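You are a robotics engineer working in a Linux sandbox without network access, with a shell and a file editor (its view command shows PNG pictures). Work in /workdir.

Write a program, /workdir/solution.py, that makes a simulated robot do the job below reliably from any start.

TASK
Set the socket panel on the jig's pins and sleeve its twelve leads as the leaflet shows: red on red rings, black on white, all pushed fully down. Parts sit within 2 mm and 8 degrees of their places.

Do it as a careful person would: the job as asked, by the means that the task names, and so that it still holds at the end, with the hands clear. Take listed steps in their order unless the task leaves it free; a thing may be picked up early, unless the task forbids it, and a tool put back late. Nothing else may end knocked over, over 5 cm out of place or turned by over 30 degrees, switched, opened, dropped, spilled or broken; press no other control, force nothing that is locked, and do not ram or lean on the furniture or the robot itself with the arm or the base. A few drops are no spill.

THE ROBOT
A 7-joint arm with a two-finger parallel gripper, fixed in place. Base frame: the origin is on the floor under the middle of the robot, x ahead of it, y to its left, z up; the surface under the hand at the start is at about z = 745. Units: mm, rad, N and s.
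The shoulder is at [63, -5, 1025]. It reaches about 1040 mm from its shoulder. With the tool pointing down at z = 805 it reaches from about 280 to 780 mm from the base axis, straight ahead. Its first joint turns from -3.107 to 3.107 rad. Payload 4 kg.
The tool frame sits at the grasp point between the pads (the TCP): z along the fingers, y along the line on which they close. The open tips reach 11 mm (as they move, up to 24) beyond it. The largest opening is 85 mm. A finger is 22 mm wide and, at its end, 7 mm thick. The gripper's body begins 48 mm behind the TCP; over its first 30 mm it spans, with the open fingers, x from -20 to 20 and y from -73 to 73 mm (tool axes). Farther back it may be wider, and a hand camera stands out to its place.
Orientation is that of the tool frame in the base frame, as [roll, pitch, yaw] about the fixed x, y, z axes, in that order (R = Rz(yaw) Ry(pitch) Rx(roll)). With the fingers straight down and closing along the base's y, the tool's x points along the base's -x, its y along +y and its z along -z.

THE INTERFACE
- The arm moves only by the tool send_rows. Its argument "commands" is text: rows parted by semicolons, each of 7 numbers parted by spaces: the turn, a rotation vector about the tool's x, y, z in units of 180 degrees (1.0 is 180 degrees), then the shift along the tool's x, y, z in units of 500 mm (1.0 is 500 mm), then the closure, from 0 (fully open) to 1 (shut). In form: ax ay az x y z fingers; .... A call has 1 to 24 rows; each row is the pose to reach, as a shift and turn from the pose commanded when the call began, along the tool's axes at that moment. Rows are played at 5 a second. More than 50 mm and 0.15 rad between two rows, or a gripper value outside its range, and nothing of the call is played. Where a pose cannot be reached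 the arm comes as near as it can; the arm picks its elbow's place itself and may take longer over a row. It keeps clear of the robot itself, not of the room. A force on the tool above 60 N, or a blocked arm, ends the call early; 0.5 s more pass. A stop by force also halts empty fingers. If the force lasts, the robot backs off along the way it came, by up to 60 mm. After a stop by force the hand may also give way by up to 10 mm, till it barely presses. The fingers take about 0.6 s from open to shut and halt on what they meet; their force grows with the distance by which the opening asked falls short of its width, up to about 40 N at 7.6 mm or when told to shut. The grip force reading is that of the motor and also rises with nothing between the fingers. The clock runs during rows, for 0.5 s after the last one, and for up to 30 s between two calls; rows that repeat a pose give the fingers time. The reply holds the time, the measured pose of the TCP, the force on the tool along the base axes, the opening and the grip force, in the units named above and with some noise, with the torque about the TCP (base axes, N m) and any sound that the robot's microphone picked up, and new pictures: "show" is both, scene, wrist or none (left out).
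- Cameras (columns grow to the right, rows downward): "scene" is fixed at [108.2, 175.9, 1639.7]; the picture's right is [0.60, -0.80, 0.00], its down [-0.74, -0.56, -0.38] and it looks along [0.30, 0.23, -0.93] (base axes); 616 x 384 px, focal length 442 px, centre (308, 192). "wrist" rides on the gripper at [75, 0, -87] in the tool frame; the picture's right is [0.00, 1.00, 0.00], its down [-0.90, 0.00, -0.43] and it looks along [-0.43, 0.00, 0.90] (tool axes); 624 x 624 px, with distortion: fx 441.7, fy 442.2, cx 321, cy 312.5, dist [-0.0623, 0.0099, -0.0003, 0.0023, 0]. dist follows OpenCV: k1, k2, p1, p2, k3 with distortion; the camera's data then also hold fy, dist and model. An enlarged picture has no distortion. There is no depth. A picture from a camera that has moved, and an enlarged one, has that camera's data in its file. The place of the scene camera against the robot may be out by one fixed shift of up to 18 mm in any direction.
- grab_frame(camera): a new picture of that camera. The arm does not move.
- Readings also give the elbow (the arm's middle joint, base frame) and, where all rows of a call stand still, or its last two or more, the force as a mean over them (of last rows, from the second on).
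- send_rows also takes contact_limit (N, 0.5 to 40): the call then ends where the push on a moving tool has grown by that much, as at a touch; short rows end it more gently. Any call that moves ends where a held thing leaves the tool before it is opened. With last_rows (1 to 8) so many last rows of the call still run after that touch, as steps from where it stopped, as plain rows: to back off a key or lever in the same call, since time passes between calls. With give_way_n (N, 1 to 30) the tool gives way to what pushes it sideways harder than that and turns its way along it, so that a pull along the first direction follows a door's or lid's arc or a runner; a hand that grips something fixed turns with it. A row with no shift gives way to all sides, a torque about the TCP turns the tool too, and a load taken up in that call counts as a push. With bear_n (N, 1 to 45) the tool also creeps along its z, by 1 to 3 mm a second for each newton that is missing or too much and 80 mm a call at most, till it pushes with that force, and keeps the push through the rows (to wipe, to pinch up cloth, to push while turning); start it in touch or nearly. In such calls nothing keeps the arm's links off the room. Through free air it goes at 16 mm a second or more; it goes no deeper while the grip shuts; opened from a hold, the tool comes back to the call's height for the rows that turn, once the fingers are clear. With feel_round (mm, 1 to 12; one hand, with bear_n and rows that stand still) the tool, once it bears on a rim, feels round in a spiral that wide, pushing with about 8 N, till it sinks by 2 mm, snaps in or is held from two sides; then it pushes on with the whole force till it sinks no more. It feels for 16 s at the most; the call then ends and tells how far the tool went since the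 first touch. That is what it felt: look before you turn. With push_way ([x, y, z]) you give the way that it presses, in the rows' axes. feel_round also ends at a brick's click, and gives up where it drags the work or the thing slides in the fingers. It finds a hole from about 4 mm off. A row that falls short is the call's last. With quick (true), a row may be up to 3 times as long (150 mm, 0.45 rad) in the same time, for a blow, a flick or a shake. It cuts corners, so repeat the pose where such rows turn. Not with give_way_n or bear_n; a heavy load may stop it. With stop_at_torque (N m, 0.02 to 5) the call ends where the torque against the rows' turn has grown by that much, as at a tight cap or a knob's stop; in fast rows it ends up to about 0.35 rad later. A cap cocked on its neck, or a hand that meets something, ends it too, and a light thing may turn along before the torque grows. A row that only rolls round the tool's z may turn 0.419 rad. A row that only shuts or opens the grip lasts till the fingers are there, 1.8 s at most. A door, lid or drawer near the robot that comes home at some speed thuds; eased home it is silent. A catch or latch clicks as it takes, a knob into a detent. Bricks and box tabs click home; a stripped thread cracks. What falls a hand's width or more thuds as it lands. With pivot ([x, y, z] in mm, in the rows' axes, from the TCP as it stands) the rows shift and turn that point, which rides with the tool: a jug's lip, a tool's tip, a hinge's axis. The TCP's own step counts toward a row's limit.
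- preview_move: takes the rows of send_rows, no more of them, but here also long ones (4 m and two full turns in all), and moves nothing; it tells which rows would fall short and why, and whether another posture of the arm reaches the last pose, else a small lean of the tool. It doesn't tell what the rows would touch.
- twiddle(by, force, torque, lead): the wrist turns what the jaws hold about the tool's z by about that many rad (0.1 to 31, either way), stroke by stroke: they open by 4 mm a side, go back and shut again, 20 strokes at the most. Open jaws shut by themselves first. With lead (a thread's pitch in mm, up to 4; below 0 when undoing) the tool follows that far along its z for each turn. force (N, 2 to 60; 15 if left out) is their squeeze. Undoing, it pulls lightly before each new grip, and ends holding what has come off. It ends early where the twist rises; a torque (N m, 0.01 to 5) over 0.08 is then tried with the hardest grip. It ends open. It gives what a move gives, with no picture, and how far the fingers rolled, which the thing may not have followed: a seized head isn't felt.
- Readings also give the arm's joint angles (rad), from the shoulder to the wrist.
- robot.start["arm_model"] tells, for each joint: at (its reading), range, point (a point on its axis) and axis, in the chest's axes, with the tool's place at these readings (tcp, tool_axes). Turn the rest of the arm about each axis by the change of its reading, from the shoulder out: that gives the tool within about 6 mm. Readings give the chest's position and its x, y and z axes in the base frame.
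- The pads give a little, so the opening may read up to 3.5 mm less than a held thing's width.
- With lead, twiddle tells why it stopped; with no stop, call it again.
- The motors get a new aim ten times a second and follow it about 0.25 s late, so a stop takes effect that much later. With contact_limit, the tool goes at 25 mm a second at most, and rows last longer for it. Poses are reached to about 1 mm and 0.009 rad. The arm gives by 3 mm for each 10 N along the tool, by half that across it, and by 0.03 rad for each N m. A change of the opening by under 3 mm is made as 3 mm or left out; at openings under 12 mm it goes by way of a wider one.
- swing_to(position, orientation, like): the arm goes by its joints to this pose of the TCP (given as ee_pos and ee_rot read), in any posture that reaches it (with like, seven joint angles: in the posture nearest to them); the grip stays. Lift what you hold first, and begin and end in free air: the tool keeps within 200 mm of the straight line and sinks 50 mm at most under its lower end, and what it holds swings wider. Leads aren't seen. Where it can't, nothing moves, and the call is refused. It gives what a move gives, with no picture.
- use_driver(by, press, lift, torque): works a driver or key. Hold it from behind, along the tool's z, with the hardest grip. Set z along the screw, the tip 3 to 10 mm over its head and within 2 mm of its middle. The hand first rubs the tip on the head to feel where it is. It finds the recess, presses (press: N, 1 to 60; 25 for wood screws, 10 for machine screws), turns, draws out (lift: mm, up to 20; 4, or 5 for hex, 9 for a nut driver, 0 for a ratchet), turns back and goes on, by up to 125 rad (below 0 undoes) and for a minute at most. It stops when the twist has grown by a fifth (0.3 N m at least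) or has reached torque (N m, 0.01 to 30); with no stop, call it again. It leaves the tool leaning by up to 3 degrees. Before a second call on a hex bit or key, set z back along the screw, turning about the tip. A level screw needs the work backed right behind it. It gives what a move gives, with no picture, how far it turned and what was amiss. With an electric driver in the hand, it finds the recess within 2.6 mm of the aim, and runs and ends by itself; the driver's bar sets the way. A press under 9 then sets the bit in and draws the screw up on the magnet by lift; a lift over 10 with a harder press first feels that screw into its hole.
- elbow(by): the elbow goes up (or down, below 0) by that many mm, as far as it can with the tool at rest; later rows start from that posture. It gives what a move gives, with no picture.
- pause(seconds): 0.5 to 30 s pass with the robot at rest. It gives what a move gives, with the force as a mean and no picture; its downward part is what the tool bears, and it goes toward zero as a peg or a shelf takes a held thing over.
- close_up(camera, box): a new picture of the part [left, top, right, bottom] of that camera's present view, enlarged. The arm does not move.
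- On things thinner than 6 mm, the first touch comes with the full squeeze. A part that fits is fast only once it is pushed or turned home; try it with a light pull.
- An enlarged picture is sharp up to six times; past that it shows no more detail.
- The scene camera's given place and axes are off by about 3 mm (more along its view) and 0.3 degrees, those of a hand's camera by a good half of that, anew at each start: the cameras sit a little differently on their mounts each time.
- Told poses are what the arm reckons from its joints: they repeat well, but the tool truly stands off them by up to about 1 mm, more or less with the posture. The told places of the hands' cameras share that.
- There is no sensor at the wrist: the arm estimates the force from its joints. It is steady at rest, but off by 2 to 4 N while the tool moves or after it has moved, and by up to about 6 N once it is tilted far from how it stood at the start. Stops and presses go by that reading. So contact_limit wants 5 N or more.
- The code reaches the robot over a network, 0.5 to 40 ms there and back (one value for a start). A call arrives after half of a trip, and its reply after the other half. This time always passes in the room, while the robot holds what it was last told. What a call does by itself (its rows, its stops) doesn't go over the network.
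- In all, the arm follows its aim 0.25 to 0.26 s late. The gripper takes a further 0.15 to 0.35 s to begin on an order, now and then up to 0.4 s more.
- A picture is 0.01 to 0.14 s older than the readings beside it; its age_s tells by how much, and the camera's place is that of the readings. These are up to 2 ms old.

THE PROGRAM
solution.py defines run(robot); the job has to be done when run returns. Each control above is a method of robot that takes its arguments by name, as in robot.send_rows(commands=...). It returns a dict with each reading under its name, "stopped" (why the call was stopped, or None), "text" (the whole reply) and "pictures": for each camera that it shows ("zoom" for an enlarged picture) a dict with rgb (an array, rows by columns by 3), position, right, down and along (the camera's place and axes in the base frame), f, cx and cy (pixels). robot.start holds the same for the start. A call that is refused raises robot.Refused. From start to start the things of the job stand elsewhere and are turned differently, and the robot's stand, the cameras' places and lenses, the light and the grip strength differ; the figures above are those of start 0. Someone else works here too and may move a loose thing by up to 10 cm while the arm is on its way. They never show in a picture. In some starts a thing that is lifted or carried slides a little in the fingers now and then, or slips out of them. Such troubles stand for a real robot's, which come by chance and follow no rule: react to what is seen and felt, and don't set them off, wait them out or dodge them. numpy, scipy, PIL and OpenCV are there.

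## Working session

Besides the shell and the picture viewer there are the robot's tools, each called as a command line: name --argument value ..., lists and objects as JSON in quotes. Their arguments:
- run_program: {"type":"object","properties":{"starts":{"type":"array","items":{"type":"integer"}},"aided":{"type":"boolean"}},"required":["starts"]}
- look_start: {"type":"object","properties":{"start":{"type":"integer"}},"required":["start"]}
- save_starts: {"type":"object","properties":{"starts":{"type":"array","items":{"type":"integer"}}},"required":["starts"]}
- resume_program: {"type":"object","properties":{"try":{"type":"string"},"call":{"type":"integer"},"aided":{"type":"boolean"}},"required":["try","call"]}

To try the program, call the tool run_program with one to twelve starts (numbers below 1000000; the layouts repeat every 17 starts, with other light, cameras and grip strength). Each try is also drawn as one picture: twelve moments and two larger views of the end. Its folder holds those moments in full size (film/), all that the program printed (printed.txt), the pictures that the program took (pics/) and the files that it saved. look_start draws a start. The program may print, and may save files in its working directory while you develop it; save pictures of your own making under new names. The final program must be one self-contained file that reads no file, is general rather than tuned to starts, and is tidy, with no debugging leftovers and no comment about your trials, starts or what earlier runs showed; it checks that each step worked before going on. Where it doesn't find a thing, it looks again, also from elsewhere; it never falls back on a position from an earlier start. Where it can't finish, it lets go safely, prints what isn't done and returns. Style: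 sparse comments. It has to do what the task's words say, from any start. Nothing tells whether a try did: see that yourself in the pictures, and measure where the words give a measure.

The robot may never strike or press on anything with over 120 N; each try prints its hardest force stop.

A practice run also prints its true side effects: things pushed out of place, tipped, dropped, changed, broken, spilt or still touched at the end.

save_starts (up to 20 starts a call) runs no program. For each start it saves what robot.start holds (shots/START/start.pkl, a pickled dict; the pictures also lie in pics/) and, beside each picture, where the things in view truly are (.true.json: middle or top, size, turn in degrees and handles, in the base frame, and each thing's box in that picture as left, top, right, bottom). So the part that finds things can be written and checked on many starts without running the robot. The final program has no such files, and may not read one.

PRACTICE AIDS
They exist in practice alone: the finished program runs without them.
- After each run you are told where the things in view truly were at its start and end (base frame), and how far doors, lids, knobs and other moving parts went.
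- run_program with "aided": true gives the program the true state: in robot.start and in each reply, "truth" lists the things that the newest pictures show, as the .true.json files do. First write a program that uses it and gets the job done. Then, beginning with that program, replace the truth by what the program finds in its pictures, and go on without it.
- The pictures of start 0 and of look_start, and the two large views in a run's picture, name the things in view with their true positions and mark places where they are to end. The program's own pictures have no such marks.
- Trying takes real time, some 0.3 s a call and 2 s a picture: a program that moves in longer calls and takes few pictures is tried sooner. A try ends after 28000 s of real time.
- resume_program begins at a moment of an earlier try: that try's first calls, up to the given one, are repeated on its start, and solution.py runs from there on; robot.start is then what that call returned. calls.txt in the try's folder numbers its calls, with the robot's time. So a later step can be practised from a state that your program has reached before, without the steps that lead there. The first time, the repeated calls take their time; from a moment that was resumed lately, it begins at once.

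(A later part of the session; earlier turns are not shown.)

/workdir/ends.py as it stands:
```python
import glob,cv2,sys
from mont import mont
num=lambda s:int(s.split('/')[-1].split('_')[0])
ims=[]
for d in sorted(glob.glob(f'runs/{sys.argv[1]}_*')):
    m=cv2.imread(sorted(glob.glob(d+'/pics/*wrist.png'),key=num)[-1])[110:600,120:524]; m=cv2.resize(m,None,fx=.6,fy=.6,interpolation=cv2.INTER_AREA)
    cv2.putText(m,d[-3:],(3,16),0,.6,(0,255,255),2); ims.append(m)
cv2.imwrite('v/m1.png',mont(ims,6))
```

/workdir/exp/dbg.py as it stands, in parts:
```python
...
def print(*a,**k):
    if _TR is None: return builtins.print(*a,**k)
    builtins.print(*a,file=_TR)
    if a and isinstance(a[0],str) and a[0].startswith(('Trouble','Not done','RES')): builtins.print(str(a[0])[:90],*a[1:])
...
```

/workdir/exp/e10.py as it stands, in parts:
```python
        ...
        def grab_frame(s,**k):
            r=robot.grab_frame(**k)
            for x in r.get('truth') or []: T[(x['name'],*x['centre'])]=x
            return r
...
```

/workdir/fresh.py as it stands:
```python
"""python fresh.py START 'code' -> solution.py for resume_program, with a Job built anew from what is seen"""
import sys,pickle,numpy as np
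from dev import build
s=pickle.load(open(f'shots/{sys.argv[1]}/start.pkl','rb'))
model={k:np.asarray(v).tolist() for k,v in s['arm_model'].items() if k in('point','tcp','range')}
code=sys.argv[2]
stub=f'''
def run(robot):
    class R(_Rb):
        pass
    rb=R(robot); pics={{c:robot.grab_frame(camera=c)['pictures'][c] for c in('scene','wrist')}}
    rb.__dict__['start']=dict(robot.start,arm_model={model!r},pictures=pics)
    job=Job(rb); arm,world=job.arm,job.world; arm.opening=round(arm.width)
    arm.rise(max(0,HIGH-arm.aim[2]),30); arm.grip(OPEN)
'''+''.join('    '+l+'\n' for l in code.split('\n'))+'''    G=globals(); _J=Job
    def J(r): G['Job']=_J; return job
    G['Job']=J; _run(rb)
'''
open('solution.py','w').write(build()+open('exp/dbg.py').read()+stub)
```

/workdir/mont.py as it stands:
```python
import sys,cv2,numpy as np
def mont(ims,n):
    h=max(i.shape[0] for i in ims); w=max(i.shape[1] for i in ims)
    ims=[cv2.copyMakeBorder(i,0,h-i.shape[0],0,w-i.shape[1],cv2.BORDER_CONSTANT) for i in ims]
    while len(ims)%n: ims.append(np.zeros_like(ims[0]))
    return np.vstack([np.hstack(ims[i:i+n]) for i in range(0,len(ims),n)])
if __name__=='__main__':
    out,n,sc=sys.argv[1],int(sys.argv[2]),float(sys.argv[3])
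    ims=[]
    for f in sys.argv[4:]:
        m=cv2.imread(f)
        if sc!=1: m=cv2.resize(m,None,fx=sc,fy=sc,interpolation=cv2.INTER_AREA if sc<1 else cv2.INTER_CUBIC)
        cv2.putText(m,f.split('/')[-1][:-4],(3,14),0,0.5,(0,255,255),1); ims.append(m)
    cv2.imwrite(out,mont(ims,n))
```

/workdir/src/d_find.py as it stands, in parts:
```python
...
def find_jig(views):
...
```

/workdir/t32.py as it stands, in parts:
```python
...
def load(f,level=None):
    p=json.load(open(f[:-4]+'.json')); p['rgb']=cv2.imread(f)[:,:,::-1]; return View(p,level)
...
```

View /workdir/v/m1.png

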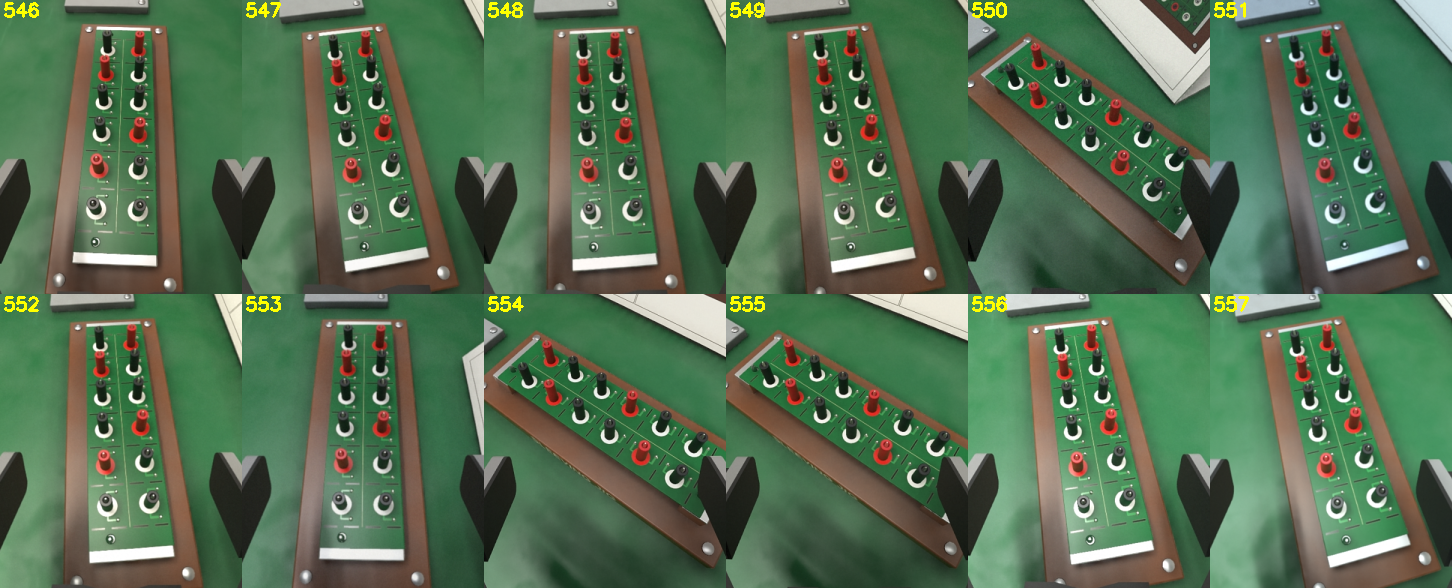

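run_program --starts '[1011,2029,3047,4065,5083,6101,7119,8137,9155,10173,11191,12209]'

```text
start 1011: the program ran to its end; ended at 1079 s after 673 calls; force stops 0; side effects: none; picture: runs/087_start1011/film.png
truly, at the start (base frame, mm): twelve-up socket panel middle [310.0, 354.0, 763.0], turned 151.0 degrees; long black sleeve middle [352.0, 613.0, 749.0], turned -10.0 degrees; long black sleeve middle [309.0, 464.0, 749.0], turned 88.0 degrees; long black sleeve middle [329.0, 491.0, 761.0], turned -152.0 degrees; long black sleeve middle [427.0, 361.0, 748.0], turned -114.0 degrees; long black sleeve middle [379.0, 389.0, 749.0], turned 119.0 degrees; long black sleeve middle [510.0, 414.0, 761.0], turned -56.0 degrees; long black sleeve middle [319.0, 760.0, 749.0], turned -132.0 degrees; long black sleeve middle [282.0, 740.0, 749.0], turned -116.0 degrees; long red sleeve middle [570.0, 400.0, 749.0], turned 79.0 degrees; long red sleeve middle [642.0, 301.0, 749.0], turned 137.0 degrees; long red sleeve middle [433.0, 234.0, 749.0], turned -59.0 degrees; long red sleeve middle [722.0, 278.0, 749.0], turned -99.0 degrees
truly, at the end (base frame, mm): twelve-up socket panel middle [426.0, 447.0, 779.0], turned -45.0 degrees; long black sleeve middle [407.0, 447.0, 783.0], turned -45.0 degrees; long black sleeve middle [426.0, 429.0, 783.0], turned -46.0 degrees; long black sleeve middle [370.0, 484.0, 783.0], turned -29.0 degrees; long black sleeve middle [481.0, 411.0, 783.0], turned 123.0 degrees; long black sleeve middle [407.0, 484.0, 783.0], turned -92.0 degrees; long black sleeve middle [462.0, 392.0, 783.0], turned -87.0 degrees; long black sleeve middle [426.0, 466.0, 783.0], turned -36.0 degrees; long black sleeve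 middle [462.0, 429.0, 783.0], turned 36.0 degrees; long red sleeve middle [444.0, 411.0, 783.0], turned -50.0 degrees; long red sleeve middle [389.0, 466.0, 783.0], turned -43.0 degrees; long red sleeve middle [444.0, 447.0, 783.0], turned -46.0 degrees; long red sleeve middle [389.0, 503.0, 783.0], turned -46.0 degrees; leaflet middle [540.0, 634.0, 878.0], turned -45.0 degrees
Trouble: the arm was stopped: stopped in row 4: the held thing left the tool; the commanded pose is now the measured one.
Trouble: the arm was stopped: stopped in row 6: the held thing left the tool; the commanded pose is now the measured one.

start 2029: the program ran to its end; ended at 1157 s after 694 calls; force stops 0; side effects: none; picture: runs/087_start2029/film.png
truly, at the start (base frame, mm): twelve-up socket panel middle [384.0, 446.0, 763.0], turned -42.0 degrees; long black sleeve middle [256.0, 503.0, 749.0], turned -6.0 degrees; long black sleeve middle [474.0, 460.0, 749.0], turned -170.0 degrees; long black sleeve middle [547.0, 273.0, 749.0], turned 174.0 degrees; long black sleeve middle [360.0, 375.0, 749.0], turned 25.0 degrees; long black sleeve middle [483.0, 508.0, 761.0], turned -59.0 degrees; long black sleeve middle [367.0, 563.0, 759.0], turned 70.0 degrees; long black sleeve middle [523.0, 476.0, 761.0], turned 90.0 degrees; long black sleeve middle [570.0, 425.0, 760.0], turned 171.0 degrees; long red sleeve middle [518.0, 315.0, 749.0], turned -141.0 degrees; long red sleeve middle [545.0, 348.0, 749.0], turned 62.0 degrees; long red sleeve middle [695.0, 390.0, 749.0], turned -97.0 degrees; long red sleeve middle [572.0, 480.0, 761.0], turned -110.0 degrees
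truly, at the end (base frame, mm):

start 3047: the program ran to its end; ended at 837 s after 534 calls; force stops 0; side effects: none; picture: runs/087_start3047/film.png
truly, at the start (base frame, mm): twelve-up socket panel middle [450.0, 243.0, 763.0], turned -46.0 degrees; long black sleeve middle [109.0, 552.0, 749.0], turned 39.0 degrees; long black sleeve middle [243.0, 736.0, 749.0], turned 6.0 degrees; long black sleeve middle [191.0, 658.0, 748.0], turned -18.0 degrees; long black sleeve middle [348.0, 404.0, 749.0], turned 174.0 degrees; long black sleeve middle [175.0, 688.0, 749.0], turned -51.0 degrees; long black sleeve middle [149.0, 559.0, 749.0], turned -8.0 degrees; long black sleeve middle [239.0, 547.0, 759.0], turned -98.0 degrees; long black sleeve middle [379.0, 608.0, 749.0], turned 110.0 degrees; long red sleeve middle [372.0, 373.0, 749.0], turned 45.0 degrees; long red sleeve middle [457.0, 523.0, 749.0], turned 21.0 degrees; long red sleeve middle [411.0, 554.0, 748.0], turned -126.0 degrees; long red sleeve middle [487.0, 122.0, 749.0], turned -27.0 degrees
truly, at the end (base frame, mm):

start 4065: the program ran to its end; ended at 984 s after 622 calls; force stops 0; side effects: none; picture: runs/087_start4065/film.png
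truly, at the start (base frame, mm): twelve-up socket panel middle [540.0, 173.0, 763.0], turned -155.0 degrees; long black sleeve middle [371.0, 552.0, 749.0], turned 98.0 degrees; long black sleeve middle [320.0, 378.0, 749.0], turned 6.0 degrees; long black sleeve middle [165.0, 628.0, 759.0], turned -89.0 degrees; long black sleeve middle [135.0, 713.0, 749.0], turned -17.0 degrees; long black sleeve middle [42.0, 572.0, 749.0], turned -97.0 degrees; long black sleeve middle [218.0, 519.0, 759.0], turned -70.0 degrees; long black sleeve middle [331.0, 593.0, 749.0], turned 124.0 degrees; long black sleeve middle [276.0, 527.0, 761.0], turned -61.0 degrees; long red sleeve middle [523.0, 439.0, 749.0], turned 124.0 degrees; long red sleeve middle [341.0, 436.0, 761.0], turned 165.0 degrees; long red sleeve middle [278.0, 402.0, 749.0], turned 166.0 degrees; long red sleeve middle [374.0, 409.0, 760.0], turned 163.0 degrees
truly, at the end (base frame, mm):

start 5083: the program ran to its end; ended at 1109 s after 705 calls; force stops 0; side effects: none; picture: runs/087_start5083/film.png
truly, at the start (base frame, mm): twelve-up socket panel middle [390.0, 318.0, 763.0], turned -44.0 degrees; long black sleeve middle [447.0, 572.0, 749.0], turned 55.0 degrees; long black sleeve middle [442.0, 500.0, 748.0], turned 141.0 degrees; long black sleeve middle [586.0, 421.0, 749.0], turned -177.0 degrees; long black sleeve middle [530.0, 227.0, 749.0], turned -176.0 degrees; long black sleeve middle [297.0, 412.0, 749.0], turned 163.0 degrees; long black sleeve middle [235.0, 464.0, 749.0], turned 23.0 degrees; long black sleeve middle [527.0, 492.0, 749.0], turned 68.0 degrees; long black sleeve middle [519.0, 330.0, 761.0], turned -120.0 degrees; long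 red sleeve middle [458.0, 494.0, 748.0], turned 78.0 degrees; long red sleeve middle [624.0, 281.0, 748.0], turned -48.0 degrees; long red sleeve middle [465.0, 180.0, 749.0], turned -177.0 degrees; long red sleeve middle [452.0, 338.0, 749.0], turned 109.0 degrees
truly, at the end (base frame, mm): 
Trouble: the arm was stopped: stopped in row 14: the held thing left the tool; the commanded pose is now the measured one.

start 6101: the program ran to its end; ended at 876 s after 554 calls; force stops 0; side effects: none; picture: runs/087_start6101/film.png
truly, at the start (base frame, mm): twelve-up socket panel middle [440.0, 306.0, 763.0], turned -49.0 degrees; long black sleeve middle [384.0, 556.0, 759.0], turned 55.0 degrees; long black sleeve middle [458.0, 187.0, 749.0], turned 133.0 degrees; long black sleeve middle [642.0, 274.0, 748.0], turned -63.0 degrees; long black sleeve middle [461.0, 367.0, 749.0], turned -69.0 degrees; long black sleeve middle [447.0, 571.0, 749.0], turned 177.0 degrees; long black sleeve middle [444.0, 417.0, 749.0], turned -16.0 degrees; long black sleeve middle [360.0, 448.0, 749.0], turned -147.0 degrees; long black sleeve middle [503.0, 525.0, 749.0], turned 124.0 degrees; long red sleeve middle [605.0, 149.0, 749.0], turned -86.0 degrees; long red sleeve middle [525.0, 305.0, 749.0], turned -41.0 degrees; long red sleeve middle [750.0, 282.0, 749.0], turned 145.0 degrees; long red sleeve middle [567.0, 197.0, 749.0], turned -172.0 degrees
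truly, at the end (base frame, mm): twelve-up socket panel middle [568.0, 376.0, 779.0], turned -45.0 degrees; long black sleeve middle [568.0, 395.0, 783.0], turned 143.0 degrees; long black sleeve middle [568.0, 358.0, 783.0], turned 136.0 degrees; long black sleeve middle [623.0, 339.0, 783.0], turned -113.0 degrees; long black sleeve middle [549.0, 413.0, 783.0], turned 136.0 degrees; long black sleeve middle [549.0, 376.0, 783.0], turned -88.0 degrees; long black sleeve middle [604.0, 358.0, 783.0], turned 111.0 degrees; long black sleeve middle [604.0, 321.0, 783.0], turned -89.0 degrees; long black sleeve middle [513.0, 413.0, 783.0], turned 152.0 degrees; long red sleeve middle [531.0, 431.0, 783.0], turned -179.0 degrees; long red sleeve middle [586.0, 376.0, 783.0], turned 141.0 degrees; long red sleeve middle [531.0, 395.0, 783.0], turned -149.0 degrees; long red sleeve middle [586.0, 339.0, 783.0], turned 139.0 degrees; leaflet middle [711.0, 603.0, 878.0], turned -60.0 degrees

start 7119: the program ran to its end; ended at 1402 s after 841 calls; force stops 0; side effects: none; picture: runs/087_start7119/film.png
truly, at the start (base frame, mm): twelve-up socket panel middle [315.0, 331.0, 763.0], turned 134.0 degrees; long black sleeve middle [203.0, 600.0, 749.0], turned -78.0 degrees; long black sleeve middle [418.0, 373.0, 761.0], turned -40.0 degrees; long black sleeve middle [410.0, 516.0, 749.0], turned -45.0 degrees; long black sleeve middle [494.0, 118.0, 749.0], turned 55.0 degrees; long black sleeve middle [482.0, 340.0, 761.0], turned 63.0 degrees; long black sleeve middle [193.0, 364.0, 749.0], turned -131.0 degrees; long black sleeve middle [381.0, 200.0, 749.0], turned -154.0 degrees; long black sleeve middle [443.0, 337.0, 761.0],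 turned 154.0 degrees; long red sleeve middle [515.0, 311.0, 761.0], turned -55.0 degrees; long red sleeve middle [639.0, 342.0, 749.0], turned 45.0 degrees; long red sleeve middle [722.0, 191.0, 749.0], turned -172.0 degrees; long red sleeve middle [571.0, 351.0, 749.0], turned -115.0 degrees
truly, at the end (base frame, mm): 
Trouble: the arm was stopped: stopped in row 4: the held thing left the tool; the commanded pose is now the measured one.
Trouble: the arm was stopped: stopped in row 9: the held thing left the tool; the commanded pose is now the measured one.
Trouble: the arm was stopped: stopped in row 14: the held thing left the tool; the commanded pose is now the measured one.

start 8137: the program ran to its end; ended at 918 s after 586 calls; force stops 0; side effects: none; picture: runs/087_start8137/film.png
truly, at the start (base frame, mm): twelve-up socket panel middle [476.0, 383.0, 763.0], turned -44.0 degrees; long black sleeve middle [297.0, 518.0, 749.0], turned 121.0 degrees; long black sleeve middle [346.0, 505.0, 749.0], turned -151.0 degrees; long black sleeve middle [247.0, 610.0, 749.0], turned 57.0 degrees; long black sleeve middle [481.0, 453.0, 749.0], turned -156.0 degrees; long black sleeve middle [435.0, 558.0, 759.0], turned 82.0 degrees; long black sleeve middle [717.0, 385.0, 749.0], turned -157.0 degrees; long black sleeve middle [526.0, 241.0, 749.0], turned -7.0 degrees; long red sleeve middle [609.0, 214.0, 749.0], turned -6.0 degrees; long red sleeve middle [610.0, 297.0, 749.0], turned -27.0 degrees; long red sleeve middle [547.0, 489.0, 761.0], turned 131.0 degrees; long red sleeve middle [685.0, 247.0, 759.0], turned 57.0 degrees
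truly, at the end (base frame, mm): twelve-up socket panel middle [567.0, 447.0, 779.0], turned -45.0 degrees; long black sleeve middle [604.0, 392.0, 783.0], turned -85.0 degrees; long black sleeve middle [567.0, 429.0, 783.0], turned -65.0 degrees; long black sleeve middle [512.0, 484.0, 783.0], turned -164.0 degrees; long black sleeve middle [604.0, 429.0, 783.0], turned 160.0 degrees; long black sleeve middle [549.0, 447.0, 783.0], turned -90.0 degrees; long black sleeve middle [622.0, 411.0, 783.0], turned 137.0 degrees; long black sleeve middle [567.0, 466.0, 783.0], turned 180.0 degrees; long black sleeve middle [549.0, 484.0, 783.0], turned -95.0 degrees; long red sleeve middle [585.0, 411.0, 783.0], turned -78.0 degrees; long red sleeve middle [585.0, 447.0, 783.0], turned -82.0 degrees; long red sleeve middle [530.0, 503.0, 783.0], turned 180.0 degrees; long red sleeve middle [530.0, 466.0, 783.0], turned -60.0 degrees; leaflet middle [752.0, 600.0, 878.0], turned -40.0 degrees

start 9155: the program ran to its end; ended at 976 s after 632 calls; force stops 0; side effects: none; picture: runs/087_start9155/film.png
truly, at the start (base frame, mm): twelve-up socket panel middle [338.0, 333.0, 763.0], turned -55.0 degrees; long black sleeve middle [356.0, 478.0, 761.0], turned 47.0 degrees; long black sleeve middle [408.0, 554.0, 749.0], turned -171.0 degrees; long black sleeve middle [366.0, 624.0, 749.0], turned 127.0 degrees; long black sleeve middle [198.0, 768.0, 749.0], turned 171.0 degrees; long black sleeve middle [392.0, 461.0, 761.0], turned 156.0 degrees; long black sleeve middle [381.0, 582.0, 749.0], turned -140.0 degrees; long black sleeve middle [205.0, 494.0, 749.0], turned 167.0 degrees; long black sleeve middle [422.0, 525.0, 748.0], turned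 -72.0 degrees; long red sleeve middle [289.0, 464.0, 749.0], turned -99.0 degrees; long red sleeve middle [630.0, 304.0, 748.0], turned 21.0 degrees; long red sleeve middle [418.0, 339.0, 749.0], turned -125.0 degrees; long red sleeve middle [478.0, 474.0, 749.0], turned -135.0 degrees; leaflet middle [620.0, 516.0, 878.0], turned -46.0 degrees
truly, at the end (base frame, mm):

start 10173: the program ran to its end; ended at 1029 s after 630 calls; force stops 0; side effects: none; picture: runs/087_start10173/film.png
truly, at the start (base frame, mm): twelve-up socket panel middle [347.0, 300.0, 763.0], turned -55.0 degrees; long black sleeve middle [244.0, 422.0, 749.0], turned -63.0 degrees; long black sleeve middle [353.0, 549.0, 759.0], turned 82.0 degrees; long black sleeve middle [256.0, 509.0, 749.0], turned 97.0 degrees; long black sleeve middle [270.0, 459.0, 749.0], turned -44.0 degrees; long black sleeve middle [398.0, 381.0, 749.0], turned -154.0 degrees; long black sleeve middle [175.0, 482.0, 749.0], turned -103.0 degrees; long black sleeve middle [307.0, 545.0, 759.0], turned 24.0 degrees; long black sleeve middle [603.0, 301.0, 748.0], turned -59.0 degrees; long red sleeve middle [523.0, 432.0, 749.0], turned 54.0 degrees; long red sleeve middle [419.0, 345.0, 749.0], turned 14.0 degrees; long red sleeve middle [618.0, 212.0, 759.0], turned -160.0 degrees; long red sleeve middle [520.0, 341.0, 761.0], turned -120.0 degrees; leaflet middle [587.0, 594.0, 878.0], turned -33.0 degrees
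truly, at the end (base frame, mm):

start 11191: the program ran to its end; ended at 918 s after 598 calls; force stops 0; side effects: none; picture: runs/087_start11191/film.png
truly, at the start (base frame, mm): twelve-up socket panel middle [481.0, 209.0, 763.0], turned -16.0 degrees; long black sleeve middle [178.0, 441.0, 749.0], turned 62.0 degrees; long black sleeve middle [384.0, 329.0, 749.0], turned 174.0 degrees; long black sleeve middle [499.0, 414.0, 761.0], turned 177.0 degrees; long black sleeve middle [268.0, 384.0, 749.0], turned 98.0 degrees; long black sleeve middle [438.0, 462.0, 761.0], turned -149.0 degrees; long black sleeve middle [199.0, 464.0, 748.0], turned 24.0 degrees; long black sleeve middle [287.0, 442.0, 749.0], turned 159.0 degrees; long black sleeve middle [313.0, 518.0, 759.0], turned -180.0 degrees; long red sleeve middle [516.0, 481.0, 749.0], turned -155.0 degrees; long red sleeve middle [677.0, 155.0, 749.0], turned 142.0 degrees; long red sleeve middle [371.0, 505.0, 748.0], turned -160.0 degrees
truly, at the end (base frame, mm): 
Trouble: the arm was stopped: stopped in row 5: the held thing left the tool; the commanded pose is now the measured one.
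Trouble: the arm was stopped: stopped in row 13: the held thing left the tool; the commanded pose is now the measured one.

start 12209: the program ran to its end; ended at 974 s after 611 calls; force stops 0; side effects: none; picture: runs/087_start12209/film.png
truly, at the start (base frame, mm): twelve-up socket panel middle [382.0, 601.0, 763.0], turned 129.0 degrees; long black sleeve middle [246.0, 687.0, 749.0], turned 29.0 degrees; long black sleeve middle [350.0, 340.0, 749.0], turned -84.0 degrees; long black sleeve middle [269.0, 427.0, 748.0], turned 162.0 degrees; long black sleeve middle [273.0, 352.0, 749.0], turned -172.0 degrees; long black sleeve middle [297.0, 488.0, 758.0], turned 33.0 degrees; long black sleeve middle [209.0, 448.0, 749.0], turned -37.0 degrees; long black sleeve middle [363.0, 301.0, 749.0], turned 5.0 degrees; long black sleeve middle [486.0, 538.0, 749.0], turned -30.0 degrees; long red sleeve middle [756.0, 189.0, 749.0], turned -162.0 degrees; long red sleeve middle [530.0, 480.0, 749.0], turned 113.0 degrees; long red sleeve middle [663.0, 381.0, 749.0], turned -95.0 degrees; long red sleeve middle [361.0, 250.0, 749.0], turned 7.0 degrees
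truly, at the end (base frame, mm): 
Trouble: the arm was stopped: stopped in row 6: the held thing left the tool; the commanded pose is now the measured one.
Trouble: the arm was stopped: stopped in row 14: the held thing left the tool; the commanded pose is now the measured one.
Trouble: the arm was stopped: stopped in row 12: the held thing left the tool; the commanded pose is now the measured one.
```

```bash
cd /workdir && python meas.py runs/087_start* | cut -c5- && python ends.py 087; cmp solution.py keep/final_085.py && echo same; cat runs/08[567]_*/printed.txt | cut -c1-200 | sed 's/row [0-9]*/row N/' | sort | uniq -c; grep -l "left the tool" runs/08[567]_*/printed.txt | wc -l; grep -n "open(\|truth\|pickle\|imwrite\|sleep" solution.py
```

```text
start101 1.00 [19.9 19.9 19.5 19.7 19.7 18.7 20.   nan 19.5 19.8 19.4 20.7] mean 19.70 panel [0.1 0. ] -0.1 deg 0.88
start101 0.99 [20.2 19.9 19.3 19.7 19.6 19.3 20.  19.5 19.3 19.8 19.5 19.7] mean 19.66 panel [ 0.6 -0.2] -0.0 deg 0.89
start111 1.00 [19.9 19.8 19.4 19.9 20.3 19.3 19.8 19.5 19.6 20.3 19.9 20.1] mean 19.81 panel [0.  0.2] -0.1 deg 0.92
start122 0.99 [20.  19.8 19.3 19.7 19.7 18.8 20.   nan 19.6 19.9 19.6 19.7] mean 19.66 panel [ 0.9 -0.1] -0.1 deg 0.87
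start202 1.00 [19.4 20.  19.7 19.6 19.8 19.9 20.2  nan  nan 20.   nan  nan] mean 19.83 panel [0.1 0.1] -0.0 deg 0.60
start304 1.00 [20.  20.  19.3 19.7 20.  18.9 19.7  nan 19.4 20.  19.6 19.5] mean 19.64 panel [0.2 0.1] -0.1 deg 0.91
start406 0.96 [19.7 19.9 19.6 19.8 20.2 19.  19.6 21.3 19.6 20.2 19.7 20.1] mean 19.89 panel [0.4 0.5] 0.1 deg 0.94
start508 0.99 [20.2 19.9 19.4 19.7 20.  18.6 19.9 19.6 19.3 20.  19.5 19.6] mean 19.65 panel [ 0.8 -0.2] -0.0 deg 0.90
start610 1.00 [20.7 20.2 19.5 19.3 20.  18.8 20.1 19.9 19.3 20.  19.4 19.5] mean 19.72 panel [ 0.8 -0.1] -0.0 deg 0.88
start711 1.00 [20.1 20.  19.4 19.6 19.9 18.6 20.  19.6 19.5 20.  19.4 19.6] mean 19.64 panel [ 0.7 -0.1] -0.0 deg 0.90
start813 0.99 [19.7 20.2 20.2 19.8 20.2 19.7 20.2  nan  nan 20.2  nan  nan] mean 20.02 panel [-0.   0.2] -0.0 deg 0.59
start915 0.99 [19.6 19.8 19.3 19.5 19.7 18.9 19.8  nan 19.3 19.8 19.4 19.2] mean 19.49 panel [0.1 0.4] 0.1 deg 0.87
same
      2 Trouble: the arm fell short.
     24 Trouble: the arm was stopped: stopped in row N: the held thing left the tool; the commanded pose is now the measured one.
14
```

View /workdir/v/m1.png

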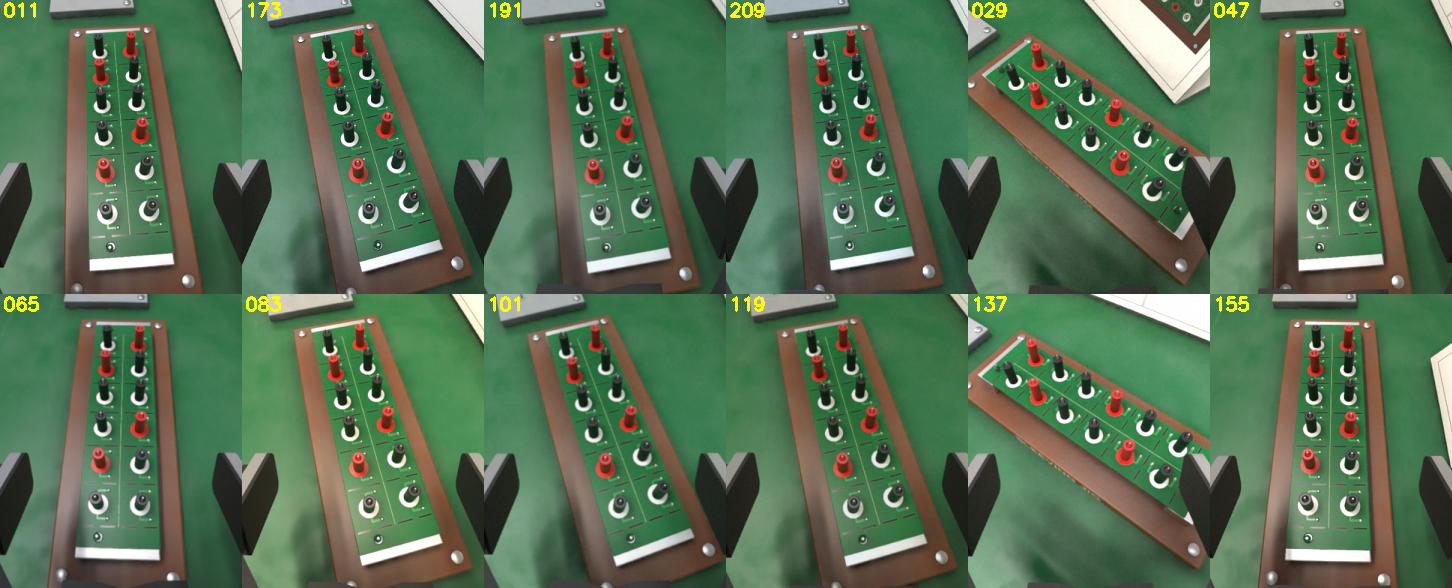

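```bash
cd /workdir && tail -4 runs/087_start4065/calls.txt && cat > solution.py <<'E'
def run(robot):
    r = robot.grab_frame(camera='wrist')
    for t in r.get('truth', []):
        print(str(t)[:150])
E
```

```text
619 977.1 s grab_frame
620 978.5 s send_rows
621 978.6 s preview_move
622 983.6 s send_rows
```

resume_program --try "087_start4065" --call 622 --aided true

```text
start 4065: the program ran to its end; ended at 984 s after 1 calls; force stops 0; side effects: none; picture: runs/088_start4065/film.png
truly, at the start (base frame, mm): twelve-up socket panel middle [540.0, 173.0, 763.0], turned -155.0 degrees; long black sleeve middle [371.0, 552.0, 749.0], turned 98.0 degrees; long black sleeve middle [320.0, 378.0, 749.0], turned 6.0 degrees; long black sleeve middle [165.0, 628.0, 759.0], turned -89.0 degrees; long black sleeve middle [135.0, 713.0, 749.0], turned -17.0 degrees; long black sleeve middle [42.0, 572.0, 749.0], turned -97.0 degrees; long black sleeve middle [218.0, 519.0, 759.0], turned -70.0 degrees; long black sleeve middle [331.0, 593.0, 749.0], turned 124.0 degrees; long black sleeve middle [276.0, 527.0, 761.0], turned -61.0 degrees; long red sleeve middle [523.0, 439.0, 749.0], turned 124.0 degrees; long red sleeve middle [341.0, 436.0, 761.0], turned 165.0 degrees; long red sleeve middle [278.0, 402.0, 749.0], turned 166.0 degrees; long red sleeve middle [374.0, 409.0, 760.0], turned 163.0 degrees
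truly, at the end (base frame, mm):
```

```bash
cd /workdir && cat > solution.py <<'E'
def run(robot):
    p = robot.start['ee_pos']
    robot.swing_to(position=[p[0], p[1], 1180], orientation=robot.start['ee_rot'])
    robot.swing_to(position=[450, -150, 1180], orientation=[3.14, 0, 3.14])
    r = robot.grab_frame(camera='scene')
    print(len(r.get('truth', [])))
E
```

```text
(no output)
```

resume_program --try "087_start4065" --call 622 --aided true

```text
start 4065: the program ran to its end; ended at 998 s after 3 calls; force stops 0; side effects: none; picture: runs/089_start4065/film.png
truly, at the start (base frame, mm): twelve-up socket panel middle [540.0, 173.0, 763.0], turned -155.0 degrees; long black sleeve middle [371.0, 552.0, 749.0], turned 98.0 degrees; long black sleeve middle [320.0, 378.0, 749.0], turned 6.0 degrees; long black sleeve middle [165.0, 628.0, 759.0], turned -89.0 degrees; long black sleeve middle [135.0, 713.0, 749.0], turned -17.0 degrees; long black sleeve middle [42.0, 572.0, 749.0], turned -97.0 degrees; long black sleeve middle [218.0, 519.0, 759.0], turned -70.0 degrees; long black sleeve middle [331.0, 593.0, 749.0], turned 124.0 degrees; long black sleeve middle [276.0, 527.0, 761.0], turned -61.0 degrees; long red sleeve middle [523.0, 439.0, 749.0], turned 124.0 degrees; long red sleeve middle [341.0, 436.0, 761.0], turned 165.0 degrees; long red sleeve middle [278.0, 402.0, 749.0], turned 166.0 degrees; long red sleeve middle [374.0, 409.0, 760.0], turned 163.0 degrees
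truly, at the end (base frame, mm): twelve-up socket panel middle [355.0, 447.0, 779.0], turned -45.0 degrees; long black sleeve middle [355.0, 465.0, 783.0], turned -47.0 degrees; long black sleeve middle [392.0, 429.0, 783.0], turned -52.0 degrees; long black sleeve middle [300.0, 484.0, 783.0], turned -46.0 degrees; long black sleeve middle [392.0, 392.0, 783.0], turned -47.0 degrees; long black sleeve middle [355.0, 429.0, 783.0], turned -45.0 degrees; long black sleeve middle [337.0, 447.0, 783.0], turned -42.0 degrees; long red sleeve middle [374.0, 410.0, 783.0], turned -45.0 degrees; long red sleeve middle [319.0, 502.0, 783.0], turned -162.0 degrees; long red sleeve middle [374.0, 447.0, 783.0], turned -57.0 degrees
0
```

```bash
cd /workdir && cp keep/final_085.py solution.py && cmp solution.py runs/087_start4065/solution.py && echo "final file restored, identical to the one tried"
```

```text
final file restored, identical to the one tried
```

save_starts --starts '[4065]'

```text
shots/4065: start.pkl, pics/000_scene.true.json, pics/000_wrist.true.json
```

```bash
cd /workdir && J=$(python - <<'E'
from t32 import *
fs=sorted(glob.glob('runs/087_start4065/pics/*wrist.png'),key=num)
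print(next(j for j in (find_jig([load(f)]) for f in fs[1:4]) if j is not None).round(3).tolist())
E
) && echo $J && python fresh.py 4065 "world.jig=np.array($J); arm.look(); job.survey(); job.seat_panel(); job.seated=True
job.colours=job.read_rings(); world.sleeved=set(range(12)); job.check_leads()
print('RES',world.leads()[7].round().tolist()); job.press(7); job.press(11); job.press(1); return"
```

```text
Traceback (most recent call last):
  File "<stdin>", line 3, in <module>
StopIteration
```

resume_program --try "087_start4065" --call 622

```text
start 4065: the program crashed; ended at 984 s after 0 calls; force stops 0; side effects: none; picture: runs/091_start4065/film.png
truly, at the start (base frame, mm): twelve-up socket panel middle [540.0, 173.0, 763.0], turned -155.0 degrees; long black sleeve middle [371.0, 552.0, 749.0], turned 98.0 degrees; long black sleeve middle [320.0, 378.0, 749.0], turned 6.0 degrees; long black sleeve middle [165.0, 628.0, 759.0], turned -89.0 degrees; long black sleeve middle [135.0, 713.0, 749.0], turned -17.0 degrees; long black sleeve middle [42.0, 572.0, 749.0], turned -97.0 degrees; long black sleeve middle [218.0, 519.0, 759.0], turned -70.0 degrees; long black sleeve middle [331.0, 593.0, 749.0], turned 124.0 degrees; long black sleeve middle [276.0, 527.0, 761.0], turned -61.0 degrees; long red sleeve middle [523.0, 439.0, 749.0], turned 124.0 degrees; long red sleeve middle [341.0, 436.0, 761.0], turned 165.0 degrees; long red sleeve middle [278.0, 402.0, 749.0], turned 166.0 degrees; long red sleeve middle [374.0, 409.0, 760.0], turned 163.0 degrees
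truly, at the end (base frame, mm): 
Traceback (most recent call last):
  File "solution.py", line 1888, in run
    job, setbacks = Job(robot), []
                    ~~~^^^^^^^
  File "solution.py", line 1240, in __init__
    self.robot, self.arm, self.world = robot, Arm(robot), World()
                                              ~~~^^^^^^^
  File "solution.py", line 577, in __init__
    self.lens = View(robot.start['pictures']['wrist']).seen_from(self.position, self.axes)
                     ~~~~~~~~~~~~~~~~~~~~~~~^^^^^^^^^
KeyError: 'wrist'
```

```bash
cd /workdir && grep "press\|HEARD\|BACK\|lower ->\|RES\|STOP" $(ls -d runs/*_start4065 | tail -1)/trace.txt | cut -c1-140; cp keep/final_085.py solution.py && cmp solution.py runs/087_start4065/solution.py && echo "final file restored, identical to the one tried"; grep -c "truly, at the end" /dev/null
```

```text
final file restored, identical to the one tried
0
grep: runs/091_start4065/trace.txt: No such file or directory
```

```bash
cd /workdir && python fresh.py 4065 "world.jig=np.array([355,447,770,5.496,0.]); arm.look(); job.survey(); job.seat_panel(); job.seated=True
job.colours=job.read_rings(); world.sleeved=set(range(12)); job.check_leads()
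print('RES',world.leads()[7].round().tolist()); job.press(7); job.press(11); job.press(1); return" && tail -8 solution.py | cut -c1-120
```

```text
    job=Job(rb); arm,world=job.arm,job.world; arm.opening=round(arm.width)
    arm.rise(max(0,HIGH-arm.aim[2]),30); arm.grip(OPEN)
    world.jig=np.array([355,447,770,5.496,0.]); arm.look(); job.survey(); job.seat_panel(); job.seated=True
    job.colours=job.read_rings(); world.sleeved=set(range(12)); job.check_leads()
    print('RES',world.leads()[7].round().tolist()); job.press(7); job.press(11); job.press(1); return
    G=globals(); _J=Job
    def J(r): G['Job']=_J; return job
    G['Job']=J; _run(rb)
```

resume_program --try "087_start4065" --call 622

```text
start 4065: the program ran to its end; ended at 1100 s after 76 calls; force stops 0; side effects: none; picture: runs/092_start4065/film.png
truly, at the start (base frame, mm): twelve-up socket panel middle [540.0, 173.0, 763.0], turned -155.0 degrees; long black sleeve middle [371.0, 552.0, 749.0], turned 98.0 degrees; long black sleeve middle [320.0, 378.0, 749.0], turned 6.0 degrees; long black sleeve middle [165.0, 628.0, 759.0], turned -89.0 degrees; long black sleeve middle [135.0, 713.0, 749.0], turned -17.0 degrees; long black sleeve middle [42.0, 572.0, 749.0], turned -97.0 degrees; long black sleeve middle [218.0, 519.0, 759.0], turned -70.0 degrees; long black sleeve middle [331.0, 593.0, 749.0], turned 124.0 degrees; long black sleeve middle [276.0, 527.0, 761.0], turned -61.0 degrees; long red sleeve middle [523.0, 439.0, 749.0], turned 124.0 degrees; long red sleeve middle [341.0, 436.0, 761.0], turned 165.0 degrees; long red sleeve middle [278.0, 402.0, 749.0], turned 166.0 degrees; long red sleeve middle [374.0, 409.0, 760.0], turned 163.0 degrees
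truly, at the end (base frame, mm): 
RES [337.0, 483.0, 771.0]
```

```bash
cd /workdir && grep "press\|HEARD\|BACK\|lower ->\|RES\|STOP" $(ls -d runs/*_start4065 | tail -1)/trace.txt | cut -c1-140; cp keep/final_085.py solution.py && cmp solution.py runs/087_start4065/solution.py && echo "final file restored, identical to the one tried"
```

```text
RES [337.0, 483.0, 771.0]
[1038s #23] press 7
 lower -> h -1.14 True off 0.46 -0.36 w 0.0
   BACK tip 19.6 side 0.3 F [-5.4, -15.1, 51.6]
[1062s #41] press 11
 lower -> h -0.38 True off -0.24 -0.67 w 0.0
   BACK tip 19.8 side -0.7 F [-5.7, -10.8, 50.5]
[1081s #57] press 1
 lower -> h -0.93 True off -0.14 -0.15 w 0.0
   BACK tip 19.3 side -0.4 F [-5.0, -13.5, 51.0]
final file restored, identical to the one tried
```

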